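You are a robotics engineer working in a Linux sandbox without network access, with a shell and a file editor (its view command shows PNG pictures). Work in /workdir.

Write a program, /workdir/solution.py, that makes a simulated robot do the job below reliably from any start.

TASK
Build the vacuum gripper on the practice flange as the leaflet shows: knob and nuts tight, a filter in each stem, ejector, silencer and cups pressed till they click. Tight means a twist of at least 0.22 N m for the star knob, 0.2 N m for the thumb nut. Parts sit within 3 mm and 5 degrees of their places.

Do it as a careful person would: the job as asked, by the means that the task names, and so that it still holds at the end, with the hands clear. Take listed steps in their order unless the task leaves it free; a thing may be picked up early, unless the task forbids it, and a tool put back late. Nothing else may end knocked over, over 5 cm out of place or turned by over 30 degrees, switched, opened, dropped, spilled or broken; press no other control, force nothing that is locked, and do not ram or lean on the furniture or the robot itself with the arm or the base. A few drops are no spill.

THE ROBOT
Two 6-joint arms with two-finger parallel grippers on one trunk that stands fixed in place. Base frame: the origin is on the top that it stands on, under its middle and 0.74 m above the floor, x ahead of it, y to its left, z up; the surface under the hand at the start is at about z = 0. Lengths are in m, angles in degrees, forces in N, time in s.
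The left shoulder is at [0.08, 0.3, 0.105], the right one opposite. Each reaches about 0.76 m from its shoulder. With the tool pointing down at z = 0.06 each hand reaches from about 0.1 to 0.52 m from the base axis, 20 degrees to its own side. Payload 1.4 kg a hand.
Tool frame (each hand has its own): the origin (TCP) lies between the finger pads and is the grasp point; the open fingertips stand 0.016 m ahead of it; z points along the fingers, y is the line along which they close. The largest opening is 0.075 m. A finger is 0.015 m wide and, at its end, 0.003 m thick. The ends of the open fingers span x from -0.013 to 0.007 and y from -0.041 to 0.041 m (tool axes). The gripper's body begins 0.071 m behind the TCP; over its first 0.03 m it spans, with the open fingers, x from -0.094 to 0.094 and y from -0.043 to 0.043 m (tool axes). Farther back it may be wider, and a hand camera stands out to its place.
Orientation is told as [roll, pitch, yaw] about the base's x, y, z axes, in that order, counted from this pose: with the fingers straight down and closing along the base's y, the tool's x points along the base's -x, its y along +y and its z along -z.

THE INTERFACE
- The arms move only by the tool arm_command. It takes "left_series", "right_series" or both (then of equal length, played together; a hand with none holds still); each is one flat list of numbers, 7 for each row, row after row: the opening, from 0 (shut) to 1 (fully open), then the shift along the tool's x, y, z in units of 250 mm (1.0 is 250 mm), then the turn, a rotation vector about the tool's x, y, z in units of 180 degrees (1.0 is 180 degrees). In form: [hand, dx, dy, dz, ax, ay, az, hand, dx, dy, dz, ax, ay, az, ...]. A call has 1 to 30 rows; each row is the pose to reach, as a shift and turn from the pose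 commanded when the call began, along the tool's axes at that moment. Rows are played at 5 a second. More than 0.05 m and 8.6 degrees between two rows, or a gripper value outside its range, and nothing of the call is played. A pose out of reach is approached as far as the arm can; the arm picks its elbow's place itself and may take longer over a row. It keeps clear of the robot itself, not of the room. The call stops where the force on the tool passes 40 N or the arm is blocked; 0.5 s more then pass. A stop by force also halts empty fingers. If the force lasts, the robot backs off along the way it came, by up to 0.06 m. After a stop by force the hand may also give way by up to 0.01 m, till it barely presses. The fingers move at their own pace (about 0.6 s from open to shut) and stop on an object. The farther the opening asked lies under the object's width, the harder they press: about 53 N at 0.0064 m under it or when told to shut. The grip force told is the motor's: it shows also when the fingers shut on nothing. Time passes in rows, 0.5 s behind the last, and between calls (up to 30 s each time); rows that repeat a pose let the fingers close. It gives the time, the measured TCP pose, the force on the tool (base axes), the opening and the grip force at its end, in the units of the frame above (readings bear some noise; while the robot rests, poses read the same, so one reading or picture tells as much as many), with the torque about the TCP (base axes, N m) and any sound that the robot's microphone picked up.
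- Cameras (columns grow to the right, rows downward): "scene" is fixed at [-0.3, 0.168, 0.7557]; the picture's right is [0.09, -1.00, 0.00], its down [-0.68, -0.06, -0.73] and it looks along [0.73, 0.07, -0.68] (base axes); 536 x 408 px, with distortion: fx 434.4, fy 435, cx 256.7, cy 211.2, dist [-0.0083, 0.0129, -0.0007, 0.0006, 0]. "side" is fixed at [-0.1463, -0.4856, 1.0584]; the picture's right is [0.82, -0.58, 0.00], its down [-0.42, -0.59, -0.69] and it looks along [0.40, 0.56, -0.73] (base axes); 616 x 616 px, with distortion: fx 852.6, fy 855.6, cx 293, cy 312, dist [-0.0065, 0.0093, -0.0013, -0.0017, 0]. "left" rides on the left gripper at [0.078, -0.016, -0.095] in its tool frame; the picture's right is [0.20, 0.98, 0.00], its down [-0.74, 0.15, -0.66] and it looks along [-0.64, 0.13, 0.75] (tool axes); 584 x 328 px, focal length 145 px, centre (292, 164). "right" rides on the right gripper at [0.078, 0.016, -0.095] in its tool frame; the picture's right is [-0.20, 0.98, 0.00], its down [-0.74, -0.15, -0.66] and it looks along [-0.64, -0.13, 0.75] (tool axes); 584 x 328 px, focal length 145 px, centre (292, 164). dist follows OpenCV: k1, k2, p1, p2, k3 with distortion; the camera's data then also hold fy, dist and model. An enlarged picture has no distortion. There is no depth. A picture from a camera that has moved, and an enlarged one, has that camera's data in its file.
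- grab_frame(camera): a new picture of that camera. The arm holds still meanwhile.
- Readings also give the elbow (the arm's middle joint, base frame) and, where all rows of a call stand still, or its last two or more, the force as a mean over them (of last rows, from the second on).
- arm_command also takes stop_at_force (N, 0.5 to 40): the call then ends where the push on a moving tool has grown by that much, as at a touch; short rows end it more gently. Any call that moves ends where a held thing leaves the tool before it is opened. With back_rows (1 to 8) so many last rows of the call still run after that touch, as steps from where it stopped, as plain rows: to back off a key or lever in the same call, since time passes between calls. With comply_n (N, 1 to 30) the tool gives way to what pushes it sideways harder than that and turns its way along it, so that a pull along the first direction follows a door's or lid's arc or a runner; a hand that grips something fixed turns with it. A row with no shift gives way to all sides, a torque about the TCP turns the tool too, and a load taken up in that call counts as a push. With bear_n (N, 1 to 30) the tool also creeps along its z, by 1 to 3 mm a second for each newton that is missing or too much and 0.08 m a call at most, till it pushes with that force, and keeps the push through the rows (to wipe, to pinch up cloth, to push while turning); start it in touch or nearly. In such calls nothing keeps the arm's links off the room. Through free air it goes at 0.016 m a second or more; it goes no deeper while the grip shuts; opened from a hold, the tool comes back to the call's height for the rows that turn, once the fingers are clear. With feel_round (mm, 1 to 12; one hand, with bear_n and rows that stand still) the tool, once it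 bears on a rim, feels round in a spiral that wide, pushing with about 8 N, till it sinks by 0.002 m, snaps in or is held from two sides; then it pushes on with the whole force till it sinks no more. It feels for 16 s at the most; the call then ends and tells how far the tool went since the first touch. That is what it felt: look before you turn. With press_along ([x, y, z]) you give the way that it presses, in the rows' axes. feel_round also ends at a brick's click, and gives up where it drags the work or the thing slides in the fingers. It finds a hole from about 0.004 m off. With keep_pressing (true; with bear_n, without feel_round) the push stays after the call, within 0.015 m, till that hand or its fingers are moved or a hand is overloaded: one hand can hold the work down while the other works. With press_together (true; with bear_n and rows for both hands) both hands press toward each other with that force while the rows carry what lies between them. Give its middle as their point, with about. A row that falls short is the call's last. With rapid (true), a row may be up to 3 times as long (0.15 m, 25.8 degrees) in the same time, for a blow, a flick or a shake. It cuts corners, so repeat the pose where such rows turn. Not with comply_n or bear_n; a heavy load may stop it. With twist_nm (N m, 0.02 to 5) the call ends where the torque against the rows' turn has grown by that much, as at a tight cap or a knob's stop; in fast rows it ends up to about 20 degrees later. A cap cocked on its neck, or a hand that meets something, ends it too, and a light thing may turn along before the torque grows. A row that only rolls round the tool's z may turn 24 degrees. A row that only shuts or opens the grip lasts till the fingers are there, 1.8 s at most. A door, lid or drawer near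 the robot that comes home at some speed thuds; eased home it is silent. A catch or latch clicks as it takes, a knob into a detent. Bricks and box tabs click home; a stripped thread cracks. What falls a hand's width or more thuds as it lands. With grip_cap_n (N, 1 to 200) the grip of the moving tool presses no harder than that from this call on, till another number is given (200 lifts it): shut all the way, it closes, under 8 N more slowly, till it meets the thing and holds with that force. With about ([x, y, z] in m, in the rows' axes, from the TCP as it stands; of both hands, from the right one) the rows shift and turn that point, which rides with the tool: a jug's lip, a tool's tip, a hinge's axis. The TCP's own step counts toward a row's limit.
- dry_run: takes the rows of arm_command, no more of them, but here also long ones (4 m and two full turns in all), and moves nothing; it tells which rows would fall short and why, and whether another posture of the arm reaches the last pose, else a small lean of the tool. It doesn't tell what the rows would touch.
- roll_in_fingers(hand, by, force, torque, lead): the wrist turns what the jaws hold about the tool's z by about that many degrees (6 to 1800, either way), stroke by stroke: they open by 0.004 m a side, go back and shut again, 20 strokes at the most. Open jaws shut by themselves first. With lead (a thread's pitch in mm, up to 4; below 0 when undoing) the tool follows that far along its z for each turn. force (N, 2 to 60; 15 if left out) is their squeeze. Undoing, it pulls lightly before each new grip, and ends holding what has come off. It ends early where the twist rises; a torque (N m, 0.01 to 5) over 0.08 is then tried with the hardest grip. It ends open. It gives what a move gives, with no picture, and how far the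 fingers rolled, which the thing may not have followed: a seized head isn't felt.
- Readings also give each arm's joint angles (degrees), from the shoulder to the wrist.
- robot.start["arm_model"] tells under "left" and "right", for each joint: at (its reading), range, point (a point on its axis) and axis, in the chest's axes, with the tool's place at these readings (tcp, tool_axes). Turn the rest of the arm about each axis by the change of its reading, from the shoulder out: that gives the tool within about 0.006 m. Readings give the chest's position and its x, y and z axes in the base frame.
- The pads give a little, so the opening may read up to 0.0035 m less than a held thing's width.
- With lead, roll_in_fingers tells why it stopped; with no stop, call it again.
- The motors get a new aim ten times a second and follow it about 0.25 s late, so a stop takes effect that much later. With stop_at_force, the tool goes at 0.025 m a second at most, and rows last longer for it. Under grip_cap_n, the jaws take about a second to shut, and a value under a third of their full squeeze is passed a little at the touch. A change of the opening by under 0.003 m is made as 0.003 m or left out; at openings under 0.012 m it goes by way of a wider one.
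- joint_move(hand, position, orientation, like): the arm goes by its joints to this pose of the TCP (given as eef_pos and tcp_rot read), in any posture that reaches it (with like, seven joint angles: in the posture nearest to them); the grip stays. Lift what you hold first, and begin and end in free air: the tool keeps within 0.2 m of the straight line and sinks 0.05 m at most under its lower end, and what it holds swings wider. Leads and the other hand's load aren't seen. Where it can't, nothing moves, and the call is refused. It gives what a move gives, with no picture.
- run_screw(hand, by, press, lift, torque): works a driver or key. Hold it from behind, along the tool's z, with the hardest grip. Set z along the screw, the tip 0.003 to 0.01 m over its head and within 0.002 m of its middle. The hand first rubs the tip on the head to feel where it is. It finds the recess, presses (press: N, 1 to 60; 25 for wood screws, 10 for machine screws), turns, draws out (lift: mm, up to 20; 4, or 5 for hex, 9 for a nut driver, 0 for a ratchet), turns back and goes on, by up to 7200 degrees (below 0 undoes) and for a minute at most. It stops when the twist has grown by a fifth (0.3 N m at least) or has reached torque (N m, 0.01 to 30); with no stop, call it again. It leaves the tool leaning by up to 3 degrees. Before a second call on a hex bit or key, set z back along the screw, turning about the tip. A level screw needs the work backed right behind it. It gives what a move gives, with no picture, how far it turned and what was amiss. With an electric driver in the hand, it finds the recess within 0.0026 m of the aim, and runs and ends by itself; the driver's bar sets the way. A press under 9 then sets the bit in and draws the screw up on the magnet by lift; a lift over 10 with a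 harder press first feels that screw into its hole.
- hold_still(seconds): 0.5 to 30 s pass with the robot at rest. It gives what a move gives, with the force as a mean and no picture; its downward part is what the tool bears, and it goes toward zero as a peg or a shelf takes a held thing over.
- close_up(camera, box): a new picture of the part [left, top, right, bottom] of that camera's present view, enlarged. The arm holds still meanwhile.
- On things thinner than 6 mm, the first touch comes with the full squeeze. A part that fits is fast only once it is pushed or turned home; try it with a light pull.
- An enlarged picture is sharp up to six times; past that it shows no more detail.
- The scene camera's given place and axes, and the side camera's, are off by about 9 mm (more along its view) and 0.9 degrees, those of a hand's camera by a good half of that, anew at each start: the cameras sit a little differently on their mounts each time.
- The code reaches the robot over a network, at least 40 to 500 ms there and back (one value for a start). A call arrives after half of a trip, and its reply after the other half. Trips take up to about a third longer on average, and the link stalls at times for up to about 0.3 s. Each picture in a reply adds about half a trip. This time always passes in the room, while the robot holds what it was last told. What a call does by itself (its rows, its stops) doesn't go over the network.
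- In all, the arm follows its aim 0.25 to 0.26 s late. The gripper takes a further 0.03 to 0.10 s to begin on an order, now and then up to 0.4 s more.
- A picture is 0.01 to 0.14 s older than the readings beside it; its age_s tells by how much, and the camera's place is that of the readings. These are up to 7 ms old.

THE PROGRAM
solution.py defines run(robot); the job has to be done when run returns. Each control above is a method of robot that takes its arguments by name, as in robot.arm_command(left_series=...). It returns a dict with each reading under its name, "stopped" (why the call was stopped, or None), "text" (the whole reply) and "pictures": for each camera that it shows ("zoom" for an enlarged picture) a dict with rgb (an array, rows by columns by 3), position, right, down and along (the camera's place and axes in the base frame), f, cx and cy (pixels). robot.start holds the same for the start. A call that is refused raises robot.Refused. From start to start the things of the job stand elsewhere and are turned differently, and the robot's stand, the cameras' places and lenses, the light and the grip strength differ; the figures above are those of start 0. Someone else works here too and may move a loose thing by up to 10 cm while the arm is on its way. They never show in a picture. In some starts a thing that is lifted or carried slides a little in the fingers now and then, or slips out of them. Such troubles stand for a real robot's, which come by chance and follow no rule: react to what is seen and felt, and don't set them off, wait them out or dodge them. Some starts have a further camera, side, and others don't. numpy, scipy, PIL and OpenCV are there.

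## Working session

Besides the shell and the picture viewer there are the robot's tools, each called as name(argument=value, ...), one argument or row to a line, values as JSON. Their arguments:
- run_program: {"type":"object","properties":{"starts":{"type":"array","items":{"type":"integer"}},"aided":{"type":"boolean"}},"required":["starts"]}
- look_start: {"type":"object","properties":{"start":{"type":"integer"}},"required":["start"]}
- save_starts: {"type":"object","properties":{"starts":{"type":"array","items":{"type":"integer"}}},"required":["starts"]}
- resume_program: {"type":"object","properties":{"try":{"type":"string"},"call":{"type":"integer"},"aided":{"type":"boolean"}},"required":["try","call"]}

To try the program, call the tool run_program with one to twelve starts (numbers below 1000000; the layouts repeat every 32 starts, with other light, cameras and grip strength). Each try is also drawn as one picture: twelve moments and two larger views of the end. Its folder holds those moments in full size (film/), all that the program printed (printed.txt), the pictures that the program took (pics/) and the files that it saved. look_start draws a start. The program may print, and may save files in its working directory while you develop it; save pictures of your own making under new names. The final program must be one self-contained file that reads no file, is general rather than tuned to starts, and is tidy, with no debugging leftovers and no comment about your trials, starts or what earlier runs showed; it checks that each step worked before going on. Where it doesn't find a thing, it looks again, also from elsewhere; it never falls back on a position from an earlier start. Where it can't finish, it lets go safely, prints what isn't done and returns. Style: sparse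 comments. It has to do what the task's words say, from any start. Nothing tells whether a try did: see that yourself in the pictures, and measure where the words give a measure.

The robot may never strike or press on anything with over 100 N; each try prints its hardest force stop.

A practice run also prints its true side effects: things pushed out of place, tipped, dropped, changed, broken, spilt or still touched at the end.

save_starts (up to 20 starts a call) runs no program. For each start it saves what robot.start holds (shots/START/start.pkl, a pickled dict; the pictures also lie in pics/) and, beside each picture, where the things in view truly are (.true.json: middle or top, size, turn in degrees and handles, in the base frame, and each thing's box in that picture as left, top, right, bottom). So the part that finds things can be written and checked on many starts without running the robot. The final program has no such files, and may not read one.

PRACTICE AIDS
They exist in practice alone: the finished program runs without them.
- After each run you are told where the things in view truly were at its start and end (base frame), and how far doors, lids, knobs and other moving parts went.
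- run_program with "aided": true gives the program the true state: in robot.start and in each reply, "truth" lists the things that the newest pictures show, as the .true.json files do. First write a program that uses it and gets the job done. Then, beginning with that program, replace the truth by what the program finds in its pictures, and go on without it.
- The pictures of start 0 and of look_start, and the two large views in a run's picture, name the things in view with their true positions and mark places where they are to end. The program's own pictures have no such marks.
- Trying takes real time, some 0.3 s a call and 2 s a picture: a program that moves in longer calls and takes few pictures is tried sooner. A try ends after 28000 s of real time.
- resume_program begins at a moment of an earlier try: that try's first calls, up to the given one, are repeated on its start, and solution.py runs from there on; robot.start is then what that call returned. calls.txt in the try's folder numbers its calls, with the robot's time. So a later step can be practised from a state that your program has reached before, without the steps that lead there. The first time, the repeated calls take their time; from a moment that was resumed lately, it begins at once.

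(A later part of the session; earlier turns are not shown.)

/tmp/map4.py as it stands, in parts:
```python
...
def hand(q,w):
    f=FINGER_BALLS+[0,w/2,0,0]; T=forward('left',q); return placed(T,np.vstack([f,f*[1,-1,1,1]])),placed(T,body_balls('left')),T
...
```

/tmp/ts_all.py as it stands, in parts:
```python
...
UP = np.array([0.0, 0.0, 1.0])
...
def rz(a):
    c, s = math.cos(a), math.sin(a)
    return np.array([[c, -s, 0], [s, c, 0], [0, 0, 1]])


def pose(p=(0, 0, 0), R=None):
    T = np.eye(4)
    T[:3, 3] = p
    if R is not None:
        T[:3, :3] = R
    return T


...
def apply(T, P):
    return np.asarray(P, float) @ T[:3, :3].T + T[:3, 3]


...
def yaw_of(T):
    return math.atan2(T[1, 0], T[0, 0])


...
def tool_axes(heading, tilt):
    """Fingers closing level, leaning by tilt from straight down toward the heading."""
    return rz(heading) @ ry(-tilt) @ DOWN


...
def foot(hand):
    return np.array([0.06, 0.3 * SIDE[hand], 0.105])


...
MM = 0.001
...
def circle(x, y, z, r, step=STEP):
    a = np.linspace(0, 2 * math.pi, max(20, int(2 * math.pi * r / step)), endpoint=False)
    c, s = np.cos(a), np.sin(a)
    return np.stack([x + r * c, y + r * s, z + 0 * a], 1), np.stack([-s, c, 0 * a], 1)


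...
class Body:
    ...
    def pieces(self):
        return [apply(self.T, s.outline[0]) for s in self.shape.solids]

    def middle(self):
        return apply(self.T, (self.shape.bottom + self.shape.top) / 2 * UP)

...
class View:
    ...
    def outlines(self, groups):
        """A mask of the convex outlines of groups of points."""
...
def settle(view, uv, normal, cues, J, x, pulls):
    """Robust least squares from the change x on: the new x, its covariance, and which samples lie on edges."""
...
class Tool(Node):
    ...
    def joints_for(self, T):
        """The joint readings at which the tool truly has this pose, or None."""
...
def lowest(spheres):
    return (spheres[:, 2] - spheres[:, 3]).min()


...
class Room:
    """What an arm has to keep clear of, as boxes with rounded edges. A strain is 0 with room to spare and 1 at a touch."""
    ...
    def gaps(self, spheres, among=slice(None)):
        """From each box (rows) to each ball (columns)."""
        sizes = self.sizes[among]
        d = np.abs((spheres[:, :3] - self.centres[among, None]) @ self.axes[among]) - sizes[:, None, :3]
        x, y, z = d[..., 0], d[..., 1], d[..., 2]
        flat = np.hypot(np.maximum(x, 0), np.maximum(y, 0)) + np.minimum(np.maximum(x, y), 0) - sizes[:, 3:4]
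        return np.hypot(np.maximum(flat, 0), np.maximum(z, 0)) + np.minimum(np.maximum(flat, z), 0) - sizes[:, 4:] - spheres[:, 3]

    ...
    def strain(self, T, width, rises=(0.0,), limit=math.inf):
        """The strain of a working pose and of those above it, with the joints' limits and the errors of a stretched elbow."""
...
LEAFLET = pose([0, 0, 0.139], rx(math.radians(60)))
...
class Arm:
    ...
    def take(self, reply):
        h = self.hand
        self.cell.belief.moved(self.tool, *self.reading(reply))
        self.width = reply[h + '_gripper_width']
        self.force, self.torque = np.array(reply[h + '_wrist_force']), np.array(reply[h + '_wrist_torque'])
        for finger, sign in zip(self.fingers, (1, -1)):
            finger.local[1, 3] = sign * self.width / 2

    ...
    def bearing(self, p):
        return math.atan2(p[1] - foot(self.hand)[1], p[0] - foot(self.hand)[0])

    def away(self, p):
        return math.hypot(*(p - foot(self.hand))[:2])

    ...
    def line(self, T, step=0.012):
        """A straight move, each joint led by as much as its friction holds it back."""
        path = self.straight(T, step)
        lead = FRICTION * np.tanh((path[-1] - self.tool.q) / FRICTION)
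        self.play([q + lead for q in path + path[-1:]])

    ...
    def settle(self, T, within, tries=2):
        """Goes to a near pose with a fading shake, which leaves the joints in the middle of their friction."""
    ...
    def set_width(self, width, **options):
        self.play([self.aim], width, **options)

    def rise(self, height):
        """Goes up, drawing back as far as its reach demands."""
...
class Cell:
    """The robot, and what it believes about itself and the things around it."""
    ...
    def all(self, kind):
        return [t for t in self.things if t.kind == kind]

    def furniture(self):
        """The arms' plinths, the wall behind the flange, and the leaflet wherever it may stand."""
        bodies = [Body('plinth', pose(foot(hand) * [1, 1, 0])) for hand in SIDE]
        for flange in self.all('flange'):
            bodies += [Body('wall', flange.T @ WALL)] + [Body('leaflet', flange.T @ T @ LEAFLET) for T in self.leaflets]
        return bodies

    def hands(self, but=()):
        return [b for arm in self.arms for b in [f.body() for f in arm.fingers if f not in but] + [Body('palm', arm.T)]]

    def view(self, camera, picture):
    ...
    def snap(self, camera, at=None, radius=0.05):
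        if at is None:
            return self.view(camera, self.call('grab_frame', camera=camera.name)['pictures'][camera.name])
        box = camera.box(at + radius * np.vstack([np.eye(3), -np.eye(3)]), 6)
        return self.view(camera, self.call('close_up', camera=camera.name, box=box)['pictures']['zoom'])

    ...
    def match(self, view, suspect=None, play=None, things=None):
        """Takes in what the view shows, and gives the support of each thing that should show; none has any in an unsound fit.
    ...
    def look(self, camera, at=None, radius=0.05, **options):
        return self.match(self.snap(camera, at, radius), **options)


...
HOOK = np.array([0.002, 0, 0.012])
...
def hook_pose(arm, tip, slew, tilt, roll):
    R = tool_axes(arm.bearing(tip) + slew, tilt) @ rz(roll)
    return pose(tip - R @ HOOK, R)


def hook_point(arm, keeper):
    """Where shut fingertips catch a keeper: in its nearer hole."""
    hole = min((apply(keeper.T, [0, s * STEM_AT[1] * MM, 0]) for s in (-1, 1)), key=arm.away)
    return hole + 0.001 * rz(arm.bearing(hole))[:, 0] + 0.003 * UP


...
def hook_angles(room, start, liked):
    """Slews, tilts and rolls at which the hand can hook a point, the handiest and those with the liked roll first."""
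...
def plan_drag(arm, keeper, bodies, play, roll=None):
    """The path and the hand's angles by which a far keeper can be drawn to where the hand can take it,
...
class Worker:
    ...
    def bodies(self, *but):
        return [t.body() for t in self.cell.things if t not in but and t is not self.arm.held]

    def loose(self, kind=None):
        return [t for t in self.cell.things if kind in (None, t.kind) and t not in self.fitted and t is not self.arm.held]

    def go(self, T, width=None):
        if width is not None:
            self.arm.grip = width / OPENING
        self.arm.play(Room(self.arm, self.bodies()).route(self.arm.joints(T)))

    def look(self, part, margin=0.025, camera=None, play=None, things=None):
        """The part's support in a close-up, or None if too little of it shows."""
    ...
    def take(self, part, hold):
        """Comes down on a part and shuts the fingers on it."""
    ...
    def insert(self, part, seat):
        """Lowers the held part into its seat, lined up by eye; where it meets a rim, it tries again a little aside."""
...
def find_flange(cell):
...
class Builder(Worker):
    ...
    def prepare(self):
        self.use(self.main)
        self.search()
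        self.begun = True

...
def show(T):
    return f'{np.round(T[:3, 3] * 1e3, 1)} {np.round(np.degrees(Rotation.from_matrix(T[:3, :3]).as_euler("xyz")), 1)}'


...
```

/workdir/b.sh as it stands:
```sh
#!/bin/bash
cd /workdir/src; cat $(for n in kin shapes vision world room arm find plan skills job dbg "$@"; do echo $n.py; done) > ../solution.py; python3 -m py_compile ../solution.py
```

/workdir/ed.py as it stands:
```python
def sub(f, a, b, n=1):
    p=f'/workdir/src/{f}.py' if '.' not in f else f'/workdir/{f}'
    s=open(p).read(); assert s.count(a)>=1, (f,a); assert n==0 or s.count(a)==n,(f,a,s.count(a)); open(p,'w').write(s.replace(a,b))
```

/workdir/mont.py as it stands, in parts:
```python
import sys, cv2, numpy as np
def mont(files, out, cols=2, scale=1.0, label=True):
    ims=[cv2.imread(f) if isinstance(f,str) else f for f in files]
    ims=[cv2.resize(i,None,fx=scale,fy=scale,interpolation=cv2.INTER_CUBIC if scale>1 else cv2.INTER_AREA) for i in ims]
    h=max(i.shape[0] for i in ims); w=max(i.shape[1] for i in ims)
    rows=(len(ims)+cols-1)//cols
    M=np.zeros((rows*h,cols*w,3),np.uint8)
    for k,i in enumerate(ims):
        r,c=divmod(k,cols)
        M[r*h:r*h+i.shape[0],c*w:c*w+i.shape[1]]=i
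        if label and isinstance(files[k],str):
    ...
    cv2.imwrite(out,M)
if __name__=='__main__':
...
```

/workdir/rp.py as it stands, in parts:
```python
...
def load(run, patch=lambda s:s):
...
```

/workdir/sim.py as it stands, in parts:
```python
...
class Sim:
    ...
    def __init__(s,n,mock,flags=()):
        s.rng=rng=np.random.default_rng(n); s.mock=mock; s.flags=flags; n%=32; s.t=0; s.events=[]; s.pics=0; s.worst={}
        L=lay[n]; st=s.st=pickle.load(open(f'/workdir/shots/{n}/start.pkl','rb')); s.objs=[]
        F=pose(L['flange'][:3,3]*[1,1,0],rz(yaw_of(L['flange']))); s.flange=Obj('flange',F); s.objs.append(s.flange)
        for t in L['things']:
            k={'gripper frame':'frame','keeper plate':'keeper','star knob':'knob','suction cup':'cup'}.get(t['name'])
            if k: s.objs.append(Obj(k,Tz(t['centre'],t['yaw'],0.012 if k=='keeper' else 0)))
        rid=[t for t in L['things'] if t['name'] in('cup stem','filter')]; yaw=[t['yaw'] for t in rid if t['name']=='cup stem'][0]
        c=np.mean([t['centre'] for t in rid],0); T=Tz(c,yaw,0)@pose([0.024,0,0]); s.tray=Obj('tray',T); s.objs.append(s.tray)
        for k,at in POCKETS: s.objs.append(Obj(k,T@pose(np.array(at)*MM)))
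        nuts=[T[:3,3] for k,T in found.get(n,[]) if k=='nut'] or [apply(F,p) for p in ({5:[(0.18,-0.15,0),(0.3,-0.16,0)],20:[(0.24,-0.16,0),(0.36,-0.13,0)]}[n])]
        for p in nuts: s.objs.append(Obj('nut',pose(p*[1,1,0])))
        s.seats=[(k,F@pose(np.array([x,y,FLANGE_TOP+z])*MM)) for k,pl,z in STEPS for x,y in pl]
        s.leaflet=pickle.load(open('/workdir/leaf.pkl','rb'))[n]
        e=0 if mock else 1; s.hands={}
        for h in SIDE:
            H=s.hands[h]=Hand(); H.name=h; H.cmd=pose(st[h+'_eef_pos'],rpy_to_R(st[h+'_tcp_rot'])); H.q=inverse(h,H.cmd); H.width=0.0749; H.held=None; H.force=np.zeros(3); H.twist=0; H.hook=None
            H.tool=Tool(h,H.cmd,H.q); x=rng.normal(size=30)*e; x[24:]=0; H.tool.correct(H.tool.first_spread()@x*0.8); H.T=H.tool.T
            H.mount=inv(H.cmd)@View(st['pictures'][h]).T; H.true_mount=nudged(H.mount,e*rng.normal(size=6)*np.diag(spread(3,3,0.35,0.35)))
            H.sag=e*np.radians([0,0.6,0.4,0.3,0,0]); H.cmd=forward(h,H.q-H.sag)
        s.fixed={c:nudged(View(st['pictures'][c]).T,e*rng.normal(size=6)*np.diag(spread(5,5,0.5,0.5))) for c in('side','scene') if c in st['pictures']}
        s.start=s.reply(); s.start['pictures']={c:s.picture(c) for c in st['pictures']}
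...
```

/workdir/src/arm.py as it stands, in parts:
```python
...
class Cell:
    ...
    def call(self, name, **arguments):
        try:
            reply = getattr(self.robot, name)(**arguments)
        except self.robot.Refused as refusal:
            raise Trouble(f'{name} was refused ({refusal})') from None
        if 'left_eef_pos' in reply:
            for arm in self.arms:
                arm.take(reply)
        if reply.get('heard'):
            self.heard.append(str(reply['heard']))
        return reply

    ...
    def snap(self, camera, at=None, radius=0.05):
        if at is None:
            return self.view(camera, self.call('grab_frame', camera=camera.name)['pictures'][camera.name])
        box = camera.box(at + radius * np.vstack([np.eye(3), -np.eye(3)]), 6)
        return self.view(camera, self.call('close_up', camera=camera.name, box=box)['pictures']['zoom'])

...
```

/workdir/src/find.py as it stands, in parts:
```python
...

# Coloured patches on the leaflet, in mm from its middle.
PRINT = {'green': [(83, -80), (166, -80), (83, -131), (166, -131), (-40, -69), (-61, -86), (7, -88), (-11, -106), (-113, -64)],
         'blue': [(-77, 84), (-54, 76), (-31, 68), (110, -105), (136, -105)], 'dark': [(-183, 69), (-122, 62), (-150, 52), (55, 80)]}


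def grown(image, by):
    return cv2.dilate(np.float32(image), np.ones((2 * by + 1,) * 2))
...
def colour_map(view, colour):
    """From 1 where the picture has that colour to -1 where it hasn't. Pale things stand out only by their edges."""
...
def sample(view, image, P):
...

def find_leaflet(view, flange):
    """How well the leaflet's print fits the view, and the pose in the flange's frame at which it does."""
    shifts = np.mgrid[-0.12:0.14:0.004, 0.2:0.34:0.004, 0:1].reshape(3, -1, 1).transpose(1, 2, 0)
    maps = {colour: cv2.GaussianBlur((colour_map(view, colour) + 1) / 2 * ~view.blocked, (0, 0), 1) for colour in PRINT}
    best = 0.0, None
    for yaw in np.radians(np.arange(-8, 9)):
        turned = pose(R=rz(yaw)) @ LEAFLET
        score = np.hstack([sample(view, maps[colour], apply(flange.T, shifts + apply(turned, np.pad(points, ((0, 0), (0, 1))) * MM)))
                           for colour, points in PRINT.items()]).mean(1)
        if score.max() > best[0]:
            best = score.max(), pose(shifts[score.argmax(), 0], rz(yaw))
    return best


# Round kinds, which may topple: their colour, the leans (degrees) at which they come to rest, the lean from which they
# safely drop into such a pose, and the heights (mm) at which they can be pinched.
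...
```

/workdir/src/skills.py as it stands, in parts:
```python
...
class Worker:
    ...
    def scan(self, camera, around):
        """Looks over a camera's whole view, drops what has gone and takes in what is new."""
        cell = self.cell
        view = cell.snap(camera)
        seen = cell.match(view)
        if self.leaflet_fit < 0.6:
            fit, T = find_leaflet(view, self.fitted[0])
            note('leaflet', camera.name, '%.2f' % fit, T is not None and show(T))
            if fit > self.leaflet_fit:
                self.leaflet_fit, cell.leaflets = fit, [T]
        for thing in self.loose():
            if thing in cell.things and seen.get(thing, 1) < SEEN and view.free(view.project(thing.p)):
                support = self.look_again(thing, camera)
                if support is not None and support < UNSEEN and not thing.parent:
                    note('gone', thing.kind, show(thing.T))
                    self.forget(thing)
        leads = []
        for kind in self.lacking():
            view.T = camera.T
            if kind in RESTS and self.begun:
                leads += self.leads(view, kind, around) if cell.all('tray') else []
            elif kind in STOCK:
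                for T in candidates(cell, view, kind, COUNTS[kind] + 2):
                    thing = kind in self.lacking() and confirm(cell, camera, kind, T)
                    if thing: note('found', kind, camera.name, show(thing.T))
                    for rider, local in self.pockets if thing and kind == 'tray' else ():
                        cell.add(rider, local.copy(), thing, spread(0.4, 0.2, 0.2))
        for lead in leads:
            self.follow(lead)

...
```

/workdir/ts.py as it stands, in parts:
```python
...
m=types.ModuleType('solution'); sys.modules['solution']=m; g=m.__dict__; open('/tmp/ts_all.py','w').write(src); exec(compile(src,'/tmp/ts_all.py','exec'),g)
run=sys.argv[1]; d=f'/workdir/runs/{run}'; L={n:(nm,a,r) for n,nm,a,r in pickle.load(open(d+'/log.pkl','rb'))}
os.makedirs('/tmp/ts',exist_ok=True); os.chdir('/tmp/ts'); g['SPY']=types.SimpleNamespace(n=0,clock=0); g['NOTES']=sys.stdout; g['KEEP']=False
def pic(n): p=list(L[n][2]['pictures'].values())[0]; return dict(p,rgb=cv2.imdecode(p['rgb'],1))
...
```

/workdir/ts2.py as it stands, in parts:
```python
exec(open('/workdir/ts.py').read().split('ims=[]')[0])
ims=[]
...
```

View /workdir/v/m.png

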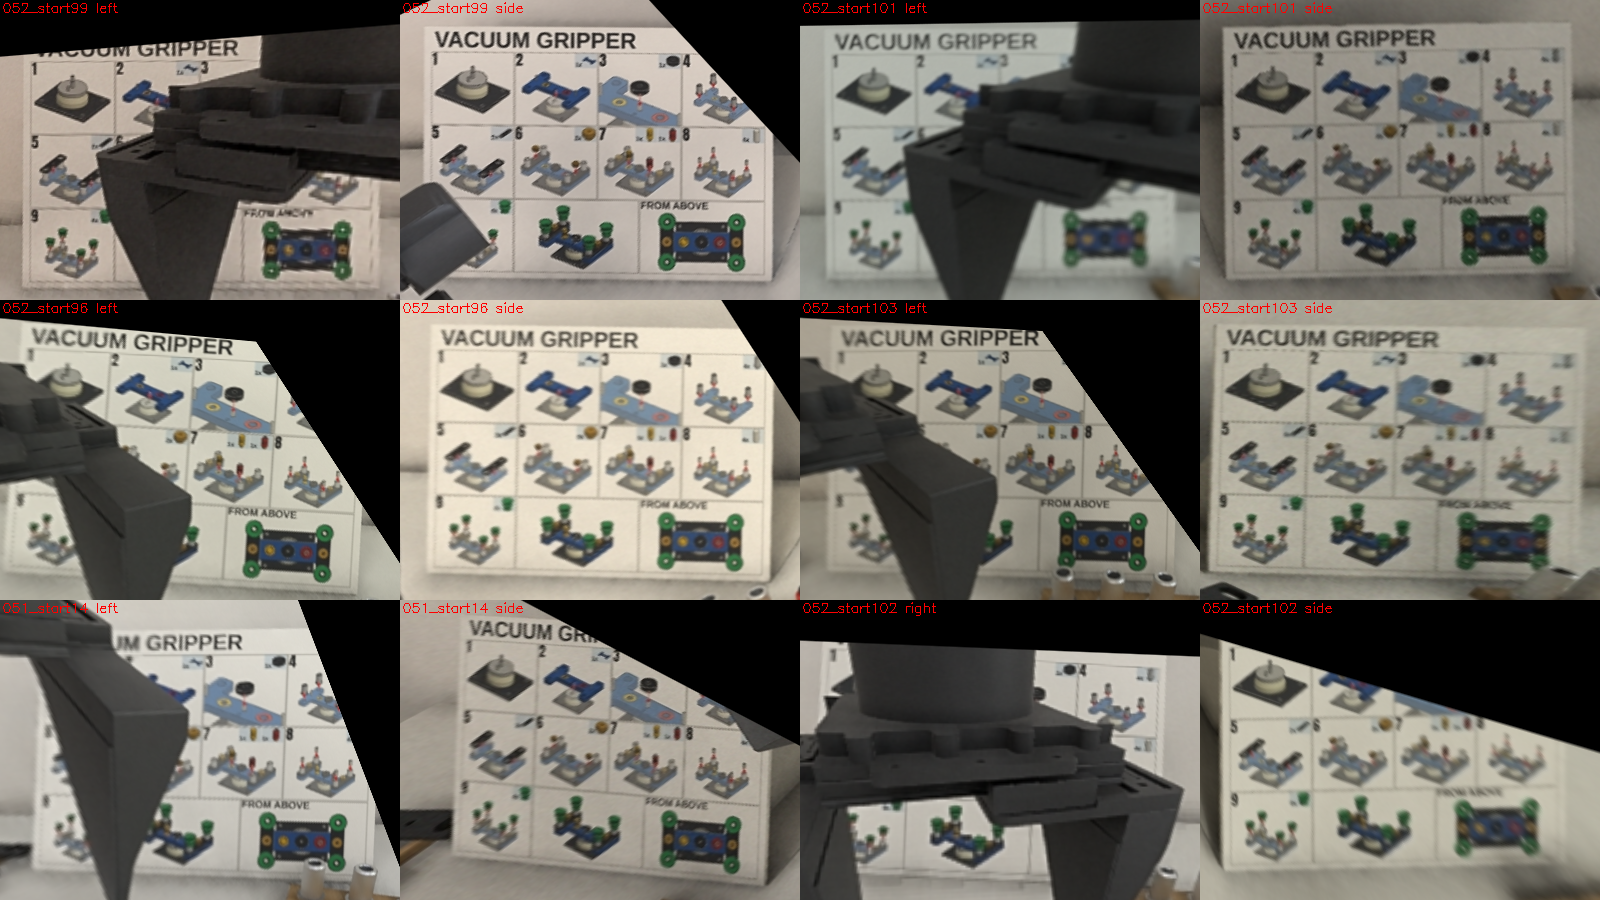

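```bash
cd /workdir && cat > /tmp/e.py <<'E'
import sys; sys.path.insert(0,'/workdir')
from ed import sub
old=open('/workdir/src/find.py').read()
a=old.index("def find_leaflet("); b=old.index("# Round kinds, which may topple")
new='''def find_leaflet(cell, view):
    """How well the leaflet's print fits the view, and its pose in the flange's frame: first by its colours, then by its rules."""
    free = ~(view.blocked | view.outlines([p for hand in cell.hands() for p in hand.pieces()]))
    level = view.image.mean(2)
    maps = {colour: (colour_map(view, colour) + 1) / 2 for colour in PRINT}
    maps['rule'] = np.clip((cv2.morphologyEx(level, cv2.MORPH_CLOSE, np.ones((5, 5))) - level) / 0.06, 0, 1) * (level > 0.5)
    maps = {name: cv2.GaussianBlur(image * free, (0, 0), 1) for name, image in maps.items()}

    def best(marks, middle, xs, ys, yaws):
        shifts, found = middle[:3, 3] + np.array(list(itertools.product(xs, ys, [0])))[:, None] * MM, []
        for yaw in yaw_of(middle) + np.radians(yaws):
            placed = {name: apply(pose(R=rz(yaw)) @ LEAFLET, np.pad(points, ((0, 0), (0, 1))) * MM) for name, points in marks.items()}
            score = np.hstack([sample(view, maps[name], apply(cell.all('flange')[0].T, shifts + P)) for name, P in placed.items()]).mean(1)
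            found.append((score.max(), yaw, pose(shifts[score.argmax(), 0], rz(yaw))))
        return max(found)[::2]

    fit, rough = best(PRINT, pose([0, 0.27, 0]), range(-120, 140, 4), range(-70, 70, 4), range(-8, 9))
    return fit, best(dict(PRINT, rule=RULES), rough, range(-20, 21, 2), range(-20, 21, 2), np.arange(-6, 6, 0.5))[1]


'''
open('/workdir/src/find.py','w').write(old[:a]+new+old[b:])
sub('find', "# Coloured patches on the leaflet, in mm from its middle.", "# Coloured patches on the leaflet and points on its rules, in mm from its middle.")
sub('find', """(55, 80)]}
""", """(55, 80)]}
RULES = ([(x, y) for x in (-200, -100, 0, 100, 200) for y in range(-135 if abs(x) > 100 else -45, 120, 15)]
         + [(x, y) for x in range(-190, 200, 30) for y in (122, 34, -55, -143)])
""")
sub('skills', "find_leaflet(view, self.fitted[0])", "find_leaflet(cell, view)")
sub('skills', "T is not None and show(T))", "show(T))")
E
python3 /tmp/e.py; cat > /tmp/a.py <<'E'
import sys,glob
sys.argv=['ts.py','051_start14','none']; exec(open('/workdir/ts.py').read())
ims=[]
leaf=pickle.load(open('/workdir/leaf.pkl','rb'))
for run in ['052_start%d'%k for k in range(96,108)]+['051_start14','051_start46','051_start22','051_start54','051_start94']:
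    d=f'/workdir/runs/{run}'; L={n:(nm,a,r) for n,nm,a,r in pickle.load(open(d+'/log.pkl','rb')) if n<60}
    ck=min(int(f.split('_')[-1][:-4]) for f in glob.glob(d+'/ck_*.pkl'))
    b=g['restore'](run,ck); cell=b.cell; fl=b.fitted[0]
    cams={c.name:c for c in [b.arm.camera]+cell.fixed}
    out=[]
    for n in L:
        if n<=ck and L[n][0]=='grab_frame':
            name=L[n][1]['camera']
            for a in cell.arms: a.take([L[k][2] for k in L if k<=n and 'left_eef_pos' in L[k][2]][-1])
            v=cell.view(cams[name],pic(n)); cell.match(v); t=time.time()
            fit,T=find_leaflet(cell,v); out.append('%s %.2f (%.0f %.0f %.1f)'%(name,fit,*T[:2,3]*1e3,np.degrees(yaw_of(T))))
            x,y=np.meshgrid(np.arange(-240,240,2),np.arange(180,-180,-2)); P=apply(fl.T@T@LEAFLET,np.dstack([x,y,0*x])*MM)
            im=sample(v,v.rgb,P)[:,:,::-1].copy(); cv2.putText(im,f'{run[9:]} {name}',(2,12),0,0.45,(0,0,255),1)
            for p in RULES: cv2.circle(im,(int((p[0]+240)/2),int((180-p[1])/2)),0,(0,0,255))
            ims.append(im)
    T=cell.leaflets[0]; print(run,'old (%.0f %.0f %.1f)'%(*T[:2,3]*1e3,np.degrees(yaw_of(T))),*out,'%.1fs'%(time.time()-t))
while len(ims)%7: ims.append(0*ims[0])
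cv2.imwrite('/workdir/v/m.png',np.vstack([np.hstack(ims[i:i+7]) for i in range(0,len(ims),7)][:5]))
E
rm -f v/*.png; python3 /tmp/a.py | grep -v " look"
```

```text
052_start96 old (4 292 2.0) left 0.49 (0 288 -1.5) side 0.75 (6 288 0.0) scene 0.44 (6 290 -0.5) left 0.25 (2 290 0.0) 0.2s
052_start97 old (-4 292 2.0) left 0.46 (-8 292 -1.0) side 0.52 (-4 294 -0.5) scene 0.45 (-6 290 -1.0) left 0.21 (-10 284 4.5) 0.2s
052_start98 old (-32 280 1.0) left 0.38 (-34 282 -0.5) side 0.52 (-32 280 -1.0) scene 0.22 (-56 288 -7.0) 0.2s
052_start99 old (4 288 -2.0) left 0.28 (2 280 -2.5) side 0.82 (4 282 -2.5) scene 0.73 (-2 282 -3.0) left 0.49 (2 282 -3.5) 0.2s
052_start100 old (-16 276 0.0) left 0.40 (-16 278 -1.0) side 0.14 (-126 182 -1.0) scene 0.56 (-14 276 0.5) left 0.11 (-6 268 -4.5) 0.2s
052_start101 old (0 292 -1.0) left 0.22 (2 288 0.0) side 0.74 (-2 292 0.0) scene 0.58 (2 290 0.0) 0.2s
052_start102 old (-4 288 -1.0) right 0.02 (-24 316 -5.5) side 0.53 (-6 292 -0.5) scene 0.68 (-4 288 -0.5) right 0.51 (0 288 -1.0) side 0.53 (-6 292 -0.5) 0.2s
052_start103 old (16 268 -1.0) left 0.56 (14 266 -4.0) side 0.64 (4 264 -3.5) scene 0.24 (16 268 -3.5) 0.2s
052_start104 old (4 296 1.0) left 0.42 (0 288 -1.0) side 0.24 (-10 292 0.0) scene 0.49 (6 288 0.0) 0.2s
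052_start105 old (4 288 2.0) left 0.51 (0 290 -1.5) side 0.67 (4 290 0.0) scene 0.70 (2 290 0.0) left 0.20 (0 296 1.0) 0.2s
052_start106 old (-4 280 0.0) left 0.43 (-12 280 1.0) side 0.61 (-8 280 0.5) 0.2s
052_start107 old (4 292 2.0) left 0.50 (0 288 -0.5) side 0.48 (4 292 0.5) 0.2s
051_start14 old (12 288 4.0) left 0.46 (12 292 -1.0) side 0.73 (18 292 -0.5) 0.2s
051_start46 old (12 292 3.0) left 0.45 (12 296 0.0) side 0.54 (14 294 -0.5) 0.2s
051_start22 old (4 292 2.0) left 0.44 (0 290 -2.0) side 0.64 (2 292 0.0) scene 0.62 (2 290 0.0) 0.2s
051_start54 old (4 296 1.0) left 0.41 (2 296 1.0) side 0.69 (2 292 0.0) scene 0.66 (4 286 0.0) left 0.18 (0 296 0.5) 0.2s
051_start94 old (-56 288 0.0) left 0.46 (-58 288 1.0) side 0.81 (-58 288 1.0) scene 0.15 (-84 264 -10.0) 0.2s
```

View /workdir/v/m.png

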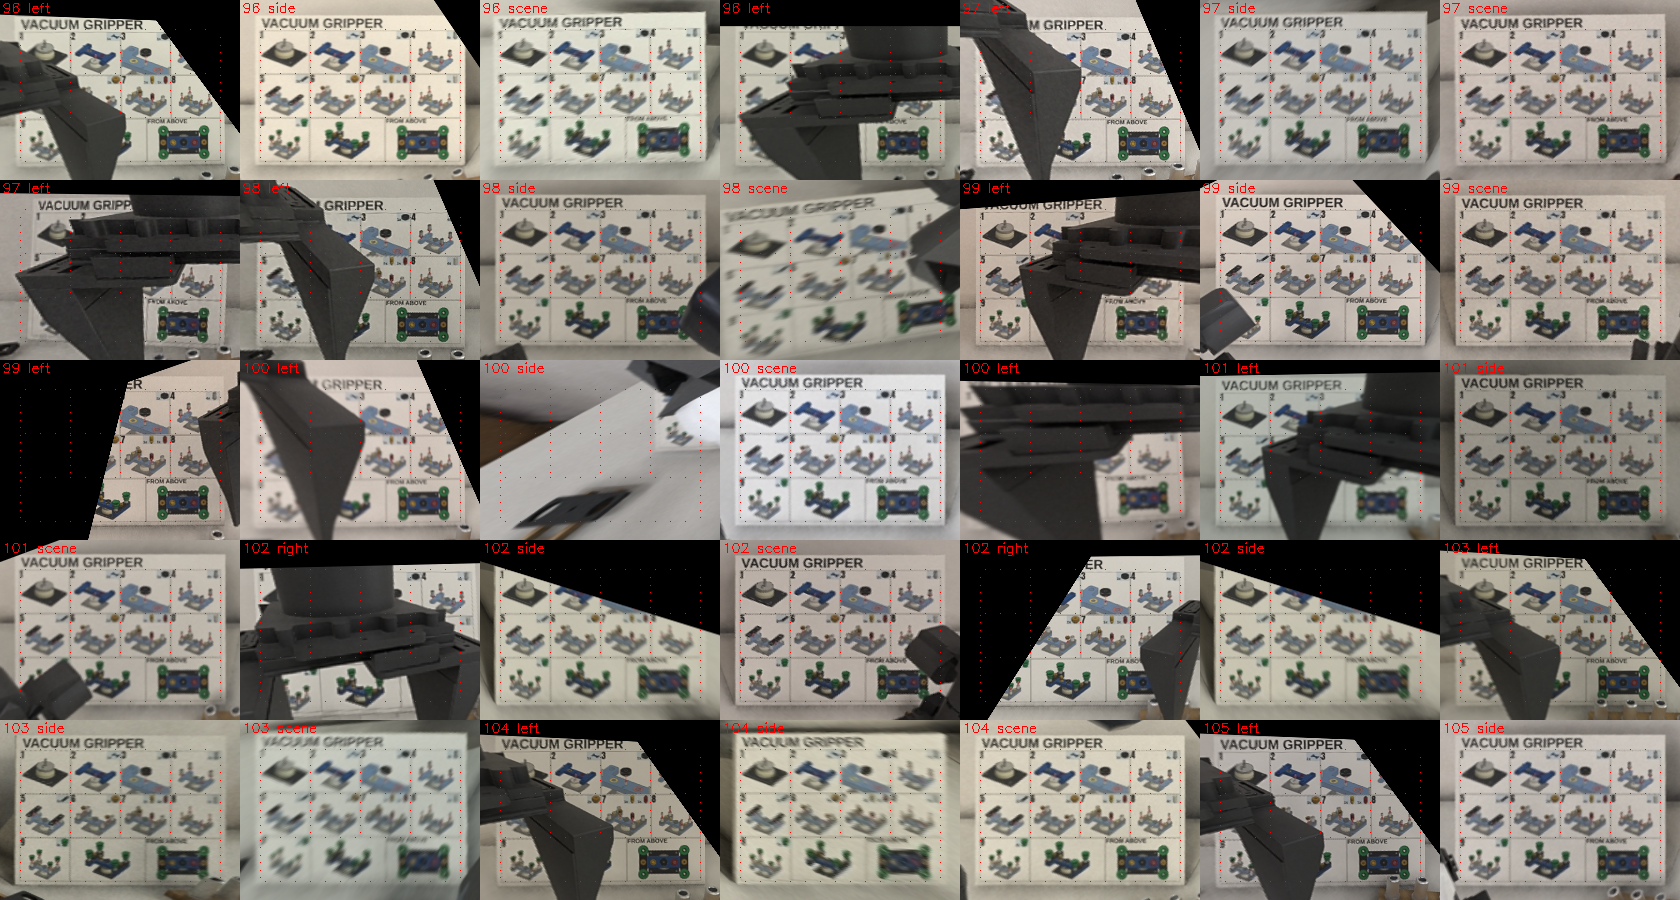

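```bash
cd /workdir && cat > /tmp/a.py <<'E'
import sys,glob
sys.argv=['ts.py','051_start14','none']; exec(open('/workdir/ts.py').read())
for run,lf in (('051_start14',(15,292,-0.5)),('051_start46',(13,295,-0.5))):
    d=f'/workdir/runs/{run}'; ck=min(int(f.split('_')[-1][:-4]) for f in glob.glob(d+'/ck_*.pkl'))
    b=g['restore'](run,ck); cell=b.cell; arm=b.arm
    for a in cell.arms: a.parked = a is not arm
    cell.leaflets=[pose([lf[0]*MM,lf[1]*MM,0],rz(np.radians(lf[2])))]
    ks = sorted(b.loose('keeper'), key=lambda t: arm.away(t.p)); k = ks[1]
    room = Room(arm, b.bodies(*ks, *b.loose('frame'))); start = hook_point(arm, k); print(start, arm.away(start), show(k.T), show(b.fitted[0].T))
    names = [x.kind for x in b.bodies(*ks, *b.loose('frame')) + cell.furniture() for s in x.shape.solids] + ['robot'] * 200
    for slew, roll in itertools.product([0, -5,5, -9, 9, -16, 16], [-60, 60, -78, 78, -92, 92, -105]):
        out = []
        for tilt in range(56, 75, 2):
            T = hook_pose(arm, start, *np.radians([slew, tilt, roll])); q = arm.tool.joints_for(T)
            if q is None or len(out) > 3: continue
            G = room.gaps(placed(T, room.body)); i, j = np.unravel_index(G.argmin(), G.shape)
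            out.append('t%d %.2f(e%.0f l%.0f %s%d %.0f)' % (tilt, room.strain(T, 0), np.degrees(q[2]), lowest(placed(T, room.sole)) * 1e3, names[i][:4], j, G.min() * 1e3))
        if run.endswith('14'): print(slew, roll, *out)
    print(np.degrees(hook_angles(room, start))); w=plan_drag(arm, k, b.bodies(*ks, *b.loose('frame')), 0); print(w and (show(w.end),np.degrees(w.angles)))
E
python3 /tmp/a.py
```

```text
[0.8  0.26 0.01] 0.7460496956006938 [836.4 294.2  10. ] [ -0.1   0.6 139.3] [453.9 262.2   0. ] [   0.    -0.  -135.2]
0 -60 t64 inf(e30 l13 leaf27 -7) t66 1.47(e37 l10 leaf27 -8) t68 1.55(e41 l7 leaf27 -10) t70 1.63(e45 l4 leaf27 -11)
0 60 t64 inf(e29 l-1 leaf12 -23) t66 4.34(e36 l-5 leaf12 -24) t68 4.29(e41 l-10 leaf12 -24) t70 4.25(e45 l-14 leaf12 -24)
0 -78 t62 1.26(e32 l14 leaf27 -5) t64 1.29(e38 l10 leaf27 -5) t66 1.33(e43 l7 leaf27 -6) t68 1.38(e46 l4 leaf27 -7)
0 78 t62 inf(e32 l14 leaf12 -27) t64 5.38(e38 l10 leaf12 -28) t66 5.41(e42 l7 leaf12 -29) t68 5.45(e45 l4 leaf12 -30)
0 -92 t58 inf(e25 l18 leaf27 -1) t60 1.04(e34 l14 leaf27 -1) t62 1.04(e39 l11 leaf27 -1) t64 1.04(e43 l8 leaf27 -1)
0 92 t58 inf(e24 l18 leaf12 -24) t60 5.54(e33 l14 leaf12 -25) t62 5.63(e39 l11 leaf12 -27) t64 5.73(e43 l8 leaf12 -28)
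0 -105 t56 inf(e28 l4 leaf27 3) t58 0.96(e35 l1 leaf27 4) t60 1.17(e40 l-3 leaf27 5) t62 1.37(e44 l-7 leaf27 5)
-5 -60 t66 inf(e30 l10 leaf27 1) t68 1.02(e36 l7 leaf27 -0) t70 1.10(e41 l4 leaf27 -2) t72 1.19(e44 l0 leaf27 -3)
-5 60 t62 inf(e26 l3 leaf12 -15) t64 3.55(e35 l-1 leaf12 -15) t66 3.48(e40 l-5 leaf12 -15) t68 3.42(e44 l-10 leaf12 -15)
-5 -78 t64 inf(e31 l10 leaf27 4) t66 0.82(e37 l7 leaf27 3) t68 0.86(e41 l4 leaf27 3) t70 0.96(e44 l1 leaf27 2)
-5 78 t60 inf(e30 l17 leaf12 -17) t62 4.40(e37 l14 leaf12 -18) t64 4.42(e42 l10 leaf12 -19) t66 4.44(e46 l7 leaf12 -20)
-5 -92 t62 0.98(e32 l11 leaf27 8) t64 0.57(e38 l8 leaf27 8) t66 0.76(e42 l4 leaf27 8) t68 0.94(e45 l1 leaf27 8)
-5 92 t58 4.46(e32 l18 leaf12 -15) t60 4.54(e38 l14 leaf12 -16) t62 4.63(e43 l11 leaf12 -17) t64 4.72(e46 l8 leaf12 -19)
-5 -105 t58 inf(e26 l1 leaf27 12) t60 1.17(e34 l-3 leaf27 12) t62 1.37(e39 l-7 leaf27 13) t64 1.57(e43 l-10 leaf27 13)
5 -60 t62 inf(e27 l16 leaf27 -15) t64 1.93(e35 l13 leaf27 -17) t66 2.01(e40 l10 leaf27 -18) t68 2.09(e45 l7 leaf27 -20)
5 60 t66 inf(e29 l-5 leaf12 -32) t68 5.14(e35 l-10 leaf12 -33) t70 5.11(e40 l-14 leaf12 -33) t72 5.09(e43 l-18 leaf12 -34)
5 -78 t60 inf(e31 l17 leaf27 -13) t62 1.77(e38 l14 leaf27 -14) t64 1.81(e42 l10 leaf27 -15) t66 1.85(e46 l7 leaf27 -15)
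5 78 t64 inf(e30 l10 leaf12 -37) t66 6.37(e36 l7 leaf12 -38) t68 6.41(e40 l4 leaf12 -40) t70 6.47(e43 l1 leaf12 -41)
5 -92 t58 1.52(e33 l18 leaf27 -9) t60 1.51(e39 l14 leaf27 -9) t62 1.52(e43 l11 leaf27 -9) t64 1.53(e47 l8 leaf27 -10)
5 92 t62 inf(e31 l11 leaf12 -36) t64 6.73(e37 l8 leaf12 -38) t66 6.84(e41 l4 leaf12 -39) t68 6.95(e44 l1 leaf12 -39)
5 -105 t56 1.23(e34 l4 leaf27 -4) t58 1.20(e40 l1 leaf27 -4) t60 1.17(e44 l-3 leaf27 -3) t62 1.37(e48 l-7 leaf27 -3)
-9 -60 t68 inf(e29 l7 leaf27 7) t70 0.80(e35 l4 leaf27 6) t72 0.98(e39 l0 leaf27 4) t74 1.16(e43 l-3 leaf27 2)
-9 60 t62 inf(e29 l3 leaf12 -8) t64 2.86(e37 l-1 leaf12 -8) t66 2.78(e42 l-5 leaf12 -8) t68 2.71(e46 l-10 leaf12 -8)
-9 -78 t66 inf(e29 l7 leaf27 11) t68 0.78(e35 l4 leaf27 10) t70 0.96(e39 l1 leaf27 9) t72 1.14(e42 l-3 leaf27 8)
-9 78 t58 inf(e24 l20 leaf12 -10) t60 3.63(e33 l17 leaf12 -10) t62 3.63(e39 l14 leaf12 -11) t64 3.64(e44 l10 leaf12 -12)
-9 -92 t64 inf(e30 l8 leaf27 15) t66 0.76(e35 l4 leaf27 15) t68 0.94(e39 l1 leaf27 15) t70 1.12(e42 l-2 leaf27 14)
-9 92 t56 inf(e27 l21 leaf15 -7) t58 3.66(e35 l18 leaf12 -8) t60 3.74(e41 l14 leaf12 -9) t62 3.82(e45 l11 leaf12 -10)
-9 -105 t62 inf(e32 l-7 leaf27 19) t64 1.57(e37 l-10 leaf27 20) t66 1.77(e40 l-14 leaf27 20) t68 1.97(e43 l-18 leaf27 21)
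9 -60 t62 inf(e30 l16 leaf27 -23) t64 2.36(e37 l13 leaf27 -25) t66 2.44(e42 l10 leaf27 -26) t68 2.53(e46 l7 leaf27 -27)
9 60 t68 inf(e27 l-10 leaf12 -40) t70 5.79(e34 l-14 leaf12 -40) t72 5.78(e38 l-18 leaf12 -41) t74 5.78(e42 l-22 leaf12 -41)
9 -78 t58 inf(e24 l20 leaf27 -20) t60 2.15(e34 l17 leaf27 -21) t62 2.18(e40 l14 leaf27 -21) t64 2.23(e44 l10 leaf27 -22)
9 78 t66 inf(e27 l7 leaf12 -46) t68 7.17(e33 l4 leaf12 -47) t70 7.23(e38 l1 leaf12 -48) t72 7.30(e41 l-3 leaf12 -49)
9 -92 t56 inf(e28 l21 leaf27 -16) t58 1.89(e36 l18 leaf27 -16) t60 1.89(e41 l14 leaf27 -16) t62 1.90(e45 l11 leaf27 -16)
9 92 t64 inf(e28 l8 leaf12 -45) t66 7.63(e34 l4 leaf12 -46) t68 7.66(e38 l1 leaf13 -43) t70 7.40(e41 l-2 leaf13 -45)
9 -105 t56 1.55(e37 l4 leaf27 -10) t58 1.53(e42 l1 leaf27 -10) t60 1.51(e46 l-3 leaf27 -9) t62 1.50(e49 l-7 leaf27 -9)
-16 -60 t74 inf(e29 l-3 leaf27 15)
-16 60 t62 inf(e30 l3 leaf12 4) t64 2.09(e37 l-1 leaf12 4) t66 2.05(e42 l-5 leaf12 4) t68 2.01(e46 l-10 leaf12 4)
-16 -78 t74 inf(e31 l-6 leaf27 20)
-16 78 t58 inf(e27 l20 leaf12 3) t60 2.41(e35 l17 leaf12 2) t62 2.41(e41 l14 leaf12 2) t64 2.42(e45 l10 leaf12 1)
-16 -92 t72 inf(e30 l-5 leaf27 26) t74 1.48(e34 l-9 leaf27 26)
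-16 92 t56 inf(e30 l21 leaf15 4) t58 2.40(e37 l18 leaf15 5) t60 2.44(e42 l14 leaf12 4) t62 2.48(e46 l11 leaf12 2)
-16 -105 t68 inf(e28 l-18 leaf27 32) t70 2.17(e32 l-21 leaf27 32) t72 2.36(e35 l-25 leaf27 32) t74 2.55(e37 l-28 leaf3 32)
16 -60 t62 inf(e31 l16 leaf27 -37) t64 3.13(e37 l13 leaf27 -38) t66 3.21(e42 l10 leaf27 -40) t68 3.30(e46 l7 leaf27 -41)
16 60 t74 inf(e27 l-22 leaf12 -54)
16 -78 t58 inf(e27 l20 leaf27 -33) t60 2.86(e35 l17 leaf27 -33) t62 2.90(e41 l14 leaf27 -34) t64 2.95(e45 l10 leaf27 -35)
16 78 t74 inf(e29 l-6 leaf12 -64)
16 -92 t56 inf(e30 l21 leaf27 -27) t58 2.53(e37 l18 leaf27 -28) t60 2.55(e42 l14 leaf27 -28) t62 2.57(e46 l11 leaf27 -28)
16 92 t72 inf(e29 l-5 leaf13 -58) t74 8.43(e32 l-9 leaf13 -60)
16 -105 t56 2.12(e37 l4 leaf27 -20) t58 2.11(e42 l1 leaf27 -20) t60 2.11(e46 l-3 leaf27 -20) t62 2.11(e49 l-7 leaf27 -20)Traceback (most recent call last):
  File "/tmp/a.py", line 19, in <module>
    print(np.degrees(hook_angles(room, start))); w=plan_drag(arm, k, b.bodies(*ks, *b.loose('frame')), 0); print(w and (show(w.end),np.degrees(w.angles)))
                     ~~~~~~~~~~~^^^^^^^^^^^^^
TypeError: hook_angles() missing 1 required positional argument: 'liked'
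```

```bash
cd /workdir && ls shots/27 shots/27/pics 2>/dev/null | head -20; ls runs | grep -E "start(27|59|91)$"; cat top.py | head -30; rm -f v/*.png; python3 top.py 27; ls v
```

```text
shots/27:
pics
start.pkl

shots/27/pics:
000_left.json
000_left.png
000_left.true.json
000_right.json
000_right.png
000_right.true.json
000_scene.json
000_scene.png
000_scene.true.json
000_side.json
000_side.png
000_side.true.json
044_start27
"""top view of the layouts in the flange's frame"""
import sys; sys.argv=sys.argv[:1]+sys.argv[1:]
import sim; from sim import *
def top(S,size=500,objs=None):
    im=np.full((size*3//4,size,3),235,np.uint8); back=inv(S.flange.T); k=size/1.2
    def px(P): Q=apply(back,P); return np.c_[size/2+Q[:,0]*k, size*0.3-Q[:,1]*k]
    for o in sorted(objs or S.objs,key=lambda o:o.T[2,3]):
        for s in o.shape.solids:
            cv2.fillConvexPoly(im,cv2.convexHull((px(apply(o.T,s.outline[0]))*16).astype(np.int32)),COL[s.cue][::-1],cv2.LINE_AA,4)
    for h in SIDE:
        c=px(foot(h)[None])[0]
        for r in (0.045,0.6,0.7): cv2.circle(im,tuple(int(v) for v in c),int(r*k),(200,0,200),1)
    c=px(np.zeros((1,3)))[0]; cv2.circle(im,tuple(int(v) for v in c),int(0.05*k),(0,0,0),1)
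    return im
if __name__=='__main__':
    ims=[]
    for n in map(int,sys.argv[1:]):
        im=top(Sim(n,True)); cv2.putText(im,str(n),(5,20),0,0.7,(0,0,0),2); ims.append(im)
    while len(ims)%4: ims.append(ims[0]*0)
    cv2.imwrite('/workdir/v/top.png',np.vstack([np.hstack(ims[i:i+4]) for i in range(0,len(ims),4)]))
top.png
```

```bash
cd /workdir && python3 - <<'E'
import cv2,numpy as np,json
t=cv2.imread('v/top.png')[:, :500]
a=cv2.imread('shots/27/pics/000_side.png'); b=cv2.imread('shots/27/pics/000_scene.png')
f=lambda i:cv2.resize(i,None,fx=500/i.shape[0],fy=500/i.shape[0])
cv2.imwrite('v/m.png',np.hstack([f(t),f(a),f(b)]))
for o in json.load(open('shots/27/pics/000_side.true.json')):
    if 'keeper' in str(o): print(o)
E
```

```text
(no output)
```

View /workdir/v/m.png

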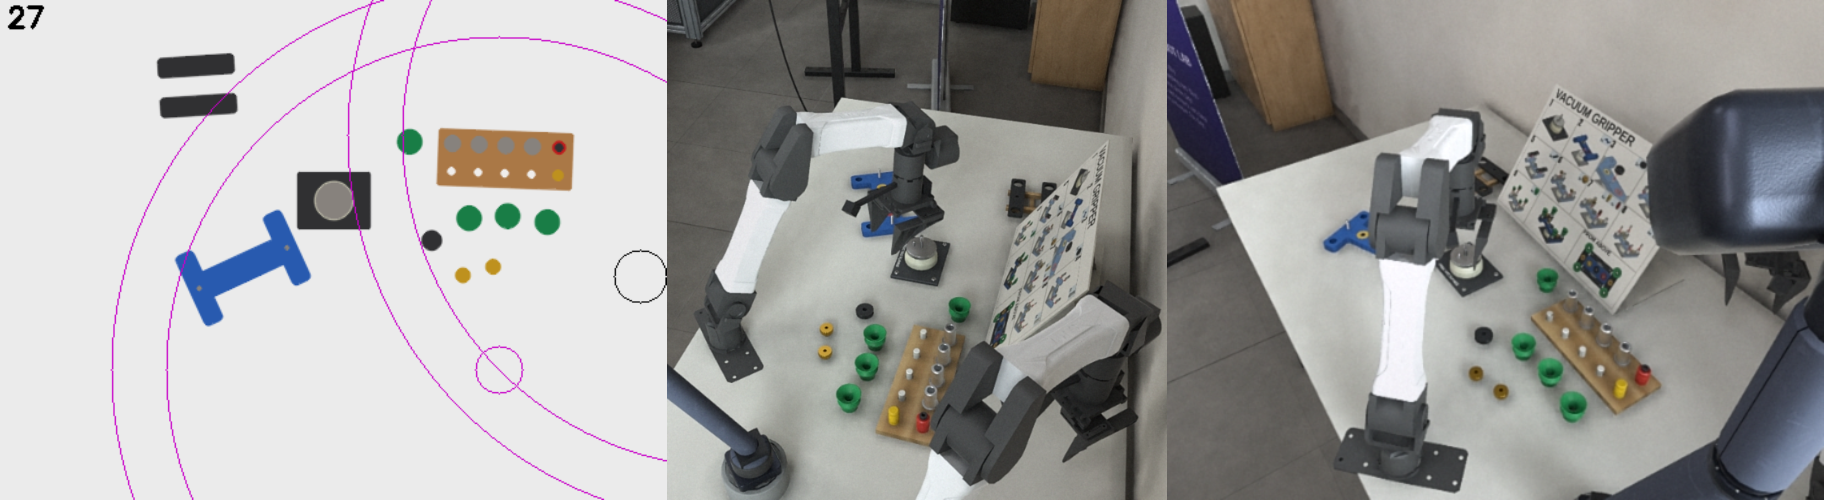

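```bash
cd /workdir && cat > src/x.py <<'E'


def main(robot):
    cell = Cell(robot); b = Builder(cell, find_flange(cell)); b.prepare(); arm = b.arm
    ks = b.loose('keeper'); mid = (ks[0].p + ks[1].p) / 2 * [1, 1, 0]; y = ks[0].T[:3, 1] * [1, 1, 0]
    y = y * np.sign(y @ (foot(arm.hand) - mid))
    for c in cell.fixed: cell.snap(c, mid, 0.1)
    R = tool_axes(arm.bearing(mid), 0.1)
    at = lambda d, z: pose(mid + d * y + z * UP - R @ HOOK, R)
    b.go(at(0.075, 0.06), 0.03); cell.look(arm.camera, mid, 0.1); arm.set_width(0)
    arm.settle(at(0.075, 0.02), 0.001); arm.line(at(0.075, 0.004), 0.004)
    for d in np.arange(0.07, 0.01, -0.006):
        arm.line(at(d, 0.004), 0.003); print('%.0f' % (d * 1e3), '%.1f' % ((apply(arm.T, HOOK) - mid) @ y * 1e3), arm.force)
    arm.line(at(0.075, 0.004)); arm.rise(0.06)
    for c in [arm.camera] + cell.fixed: cell.snap(c, mid, 0.1)
E
./b.sh x
```

```text
(no output)
```

run_program(
  starts=[3],
)

```text
start 3: the program ran to its end; ended at 54 s after 49 calls; force stops 0; side effects: none; picture: runs/055_start3/film.png
truly, at the start (base frame, m): gripper frame middle [0.253, 0.376, 0.02], turned -99.0 degrees; cup stem middle [0.399, -0.014, 0.029], turned -95.0 degrees; filter middle [0.349, -0.01, 0.016], turned -95.0 degrees; cup stem middle [0.395, -0.062, 0.029], turned -95.0 degrees; filter middle [0.345, -0.058, 0.016], turned -95.0 degrees; cup stem middle [0.391, -0.11, 0.029], turned -95.0 degrees; filter middle [0.341, -0.105, 0.016], turned -95.0 degrees; cup stem middle [0.387, -0.157, 0.029], turned -95.0 degrees; filter middle [0.337, -0.153, 0.016], turned -95.0 degrees; keeper plate middle [0.381, 0.499, 0.016], turned -5.0 degrees; keeper plate middle [0.453, 0.492, 0.016], turned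 -5.0 degrees; star knob middle [0.172, 0.107, 0.008], turned -68.0 degrees; suction cup middle [0.202, -0.012, 0.018], turned -90.0 degrees; suction cup middle [0.261, -0.099, 0.018], turned -90.0 degrees; suction cup middle [0.191, -0.161, 0.018], turned -71.0 degrees; suction cup middle [0.173, -0.231, 0.018], turned -100.0 degrees
truly, at the end (base frame, m): gripper frame middle [0.253, 0.376, 0.02], turned -99.0 degrees; cup stem middle [0.399, -0.014, 0.029], turned -95.0 degrees; filter middle [0.349, -0.01, 0.016], turned -95.0 degrees; cup stem middle [0.395, -0.062, 0.029], turned -95.0 degrees; filter middle [0.345, -0.058, 0.016], turned -95.0 degrees; cup stem middle [0.391, -0.11, 0.029], turned -95.0 degrees; filter middle [0.341, -0.105, 0.016], turned -95.0 degrees; cup stem middle [0.387, -0.157, 0.029], turned -95.0 degrees; filter middle [0.337, -0.153, 0.016], turned -95.0 degrees; keeper plate middle [0.381, 0.515, 0.016], turned 1.0 degrees; keeper plate middle [0.452, 0.519, 0.016], turned 4.0 degrees; star knob middle [0.172, 0.107, 0.008], turned -68.0 degrees; suction cup middle [0.202, -0.012, 0.018], turned -90.0 degrees; suction cup middle [0.261, -0.099, 0.018], turned -90.0 degrees; suction cup middle [0.191, -0.161, 0.018], turned -71.0 degrees; suction cup middle [0.173, -0.231, 0.018], turned -100.0 degrees
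70 69.6 [-1.9  0.5 -1.4]
64 63.0 [ 0.3 -0.7  0.3]
58 57.4 [-1.   0.2  0.1]
52 51.1 [-0.2 -1.   0. ]
46 45.7 [-1.6 -0.7  0.3]
40 39.8 [-0.3 -1.2  0.8]
34 35.1 [-1.2  0.4  0.6]
28 28.7 [-0.3 -1.6  0.5]
22 22.0 [0.8 0.1 1.4]
16 18.7 [-0.2 -0.4  0.1]
calls 49 real 53 cpu 5
```

```bash
cd /workdir && ls runs/055_start3/pics/*.png | tail -8; rm -f v/*.png; python3 mont.py v/m.png 3 0.9 $(ls runs/055_start3/pics/*.png | tail -6)
```

```text
runs/055_start3/pics/029_scene.png
runs/055_start3/pics/030_zoom.png
runs/055_start3/pics/031_zoom.png
runs/055_start3/pics/032_zoom.png
runs/055_start3/pics/034_zoom.png
runs/055_start3/pics/055_zoom.png
runs/055_start3/pics/056_zoom.png
runs/055_start3/pics/057_zoom.png
```

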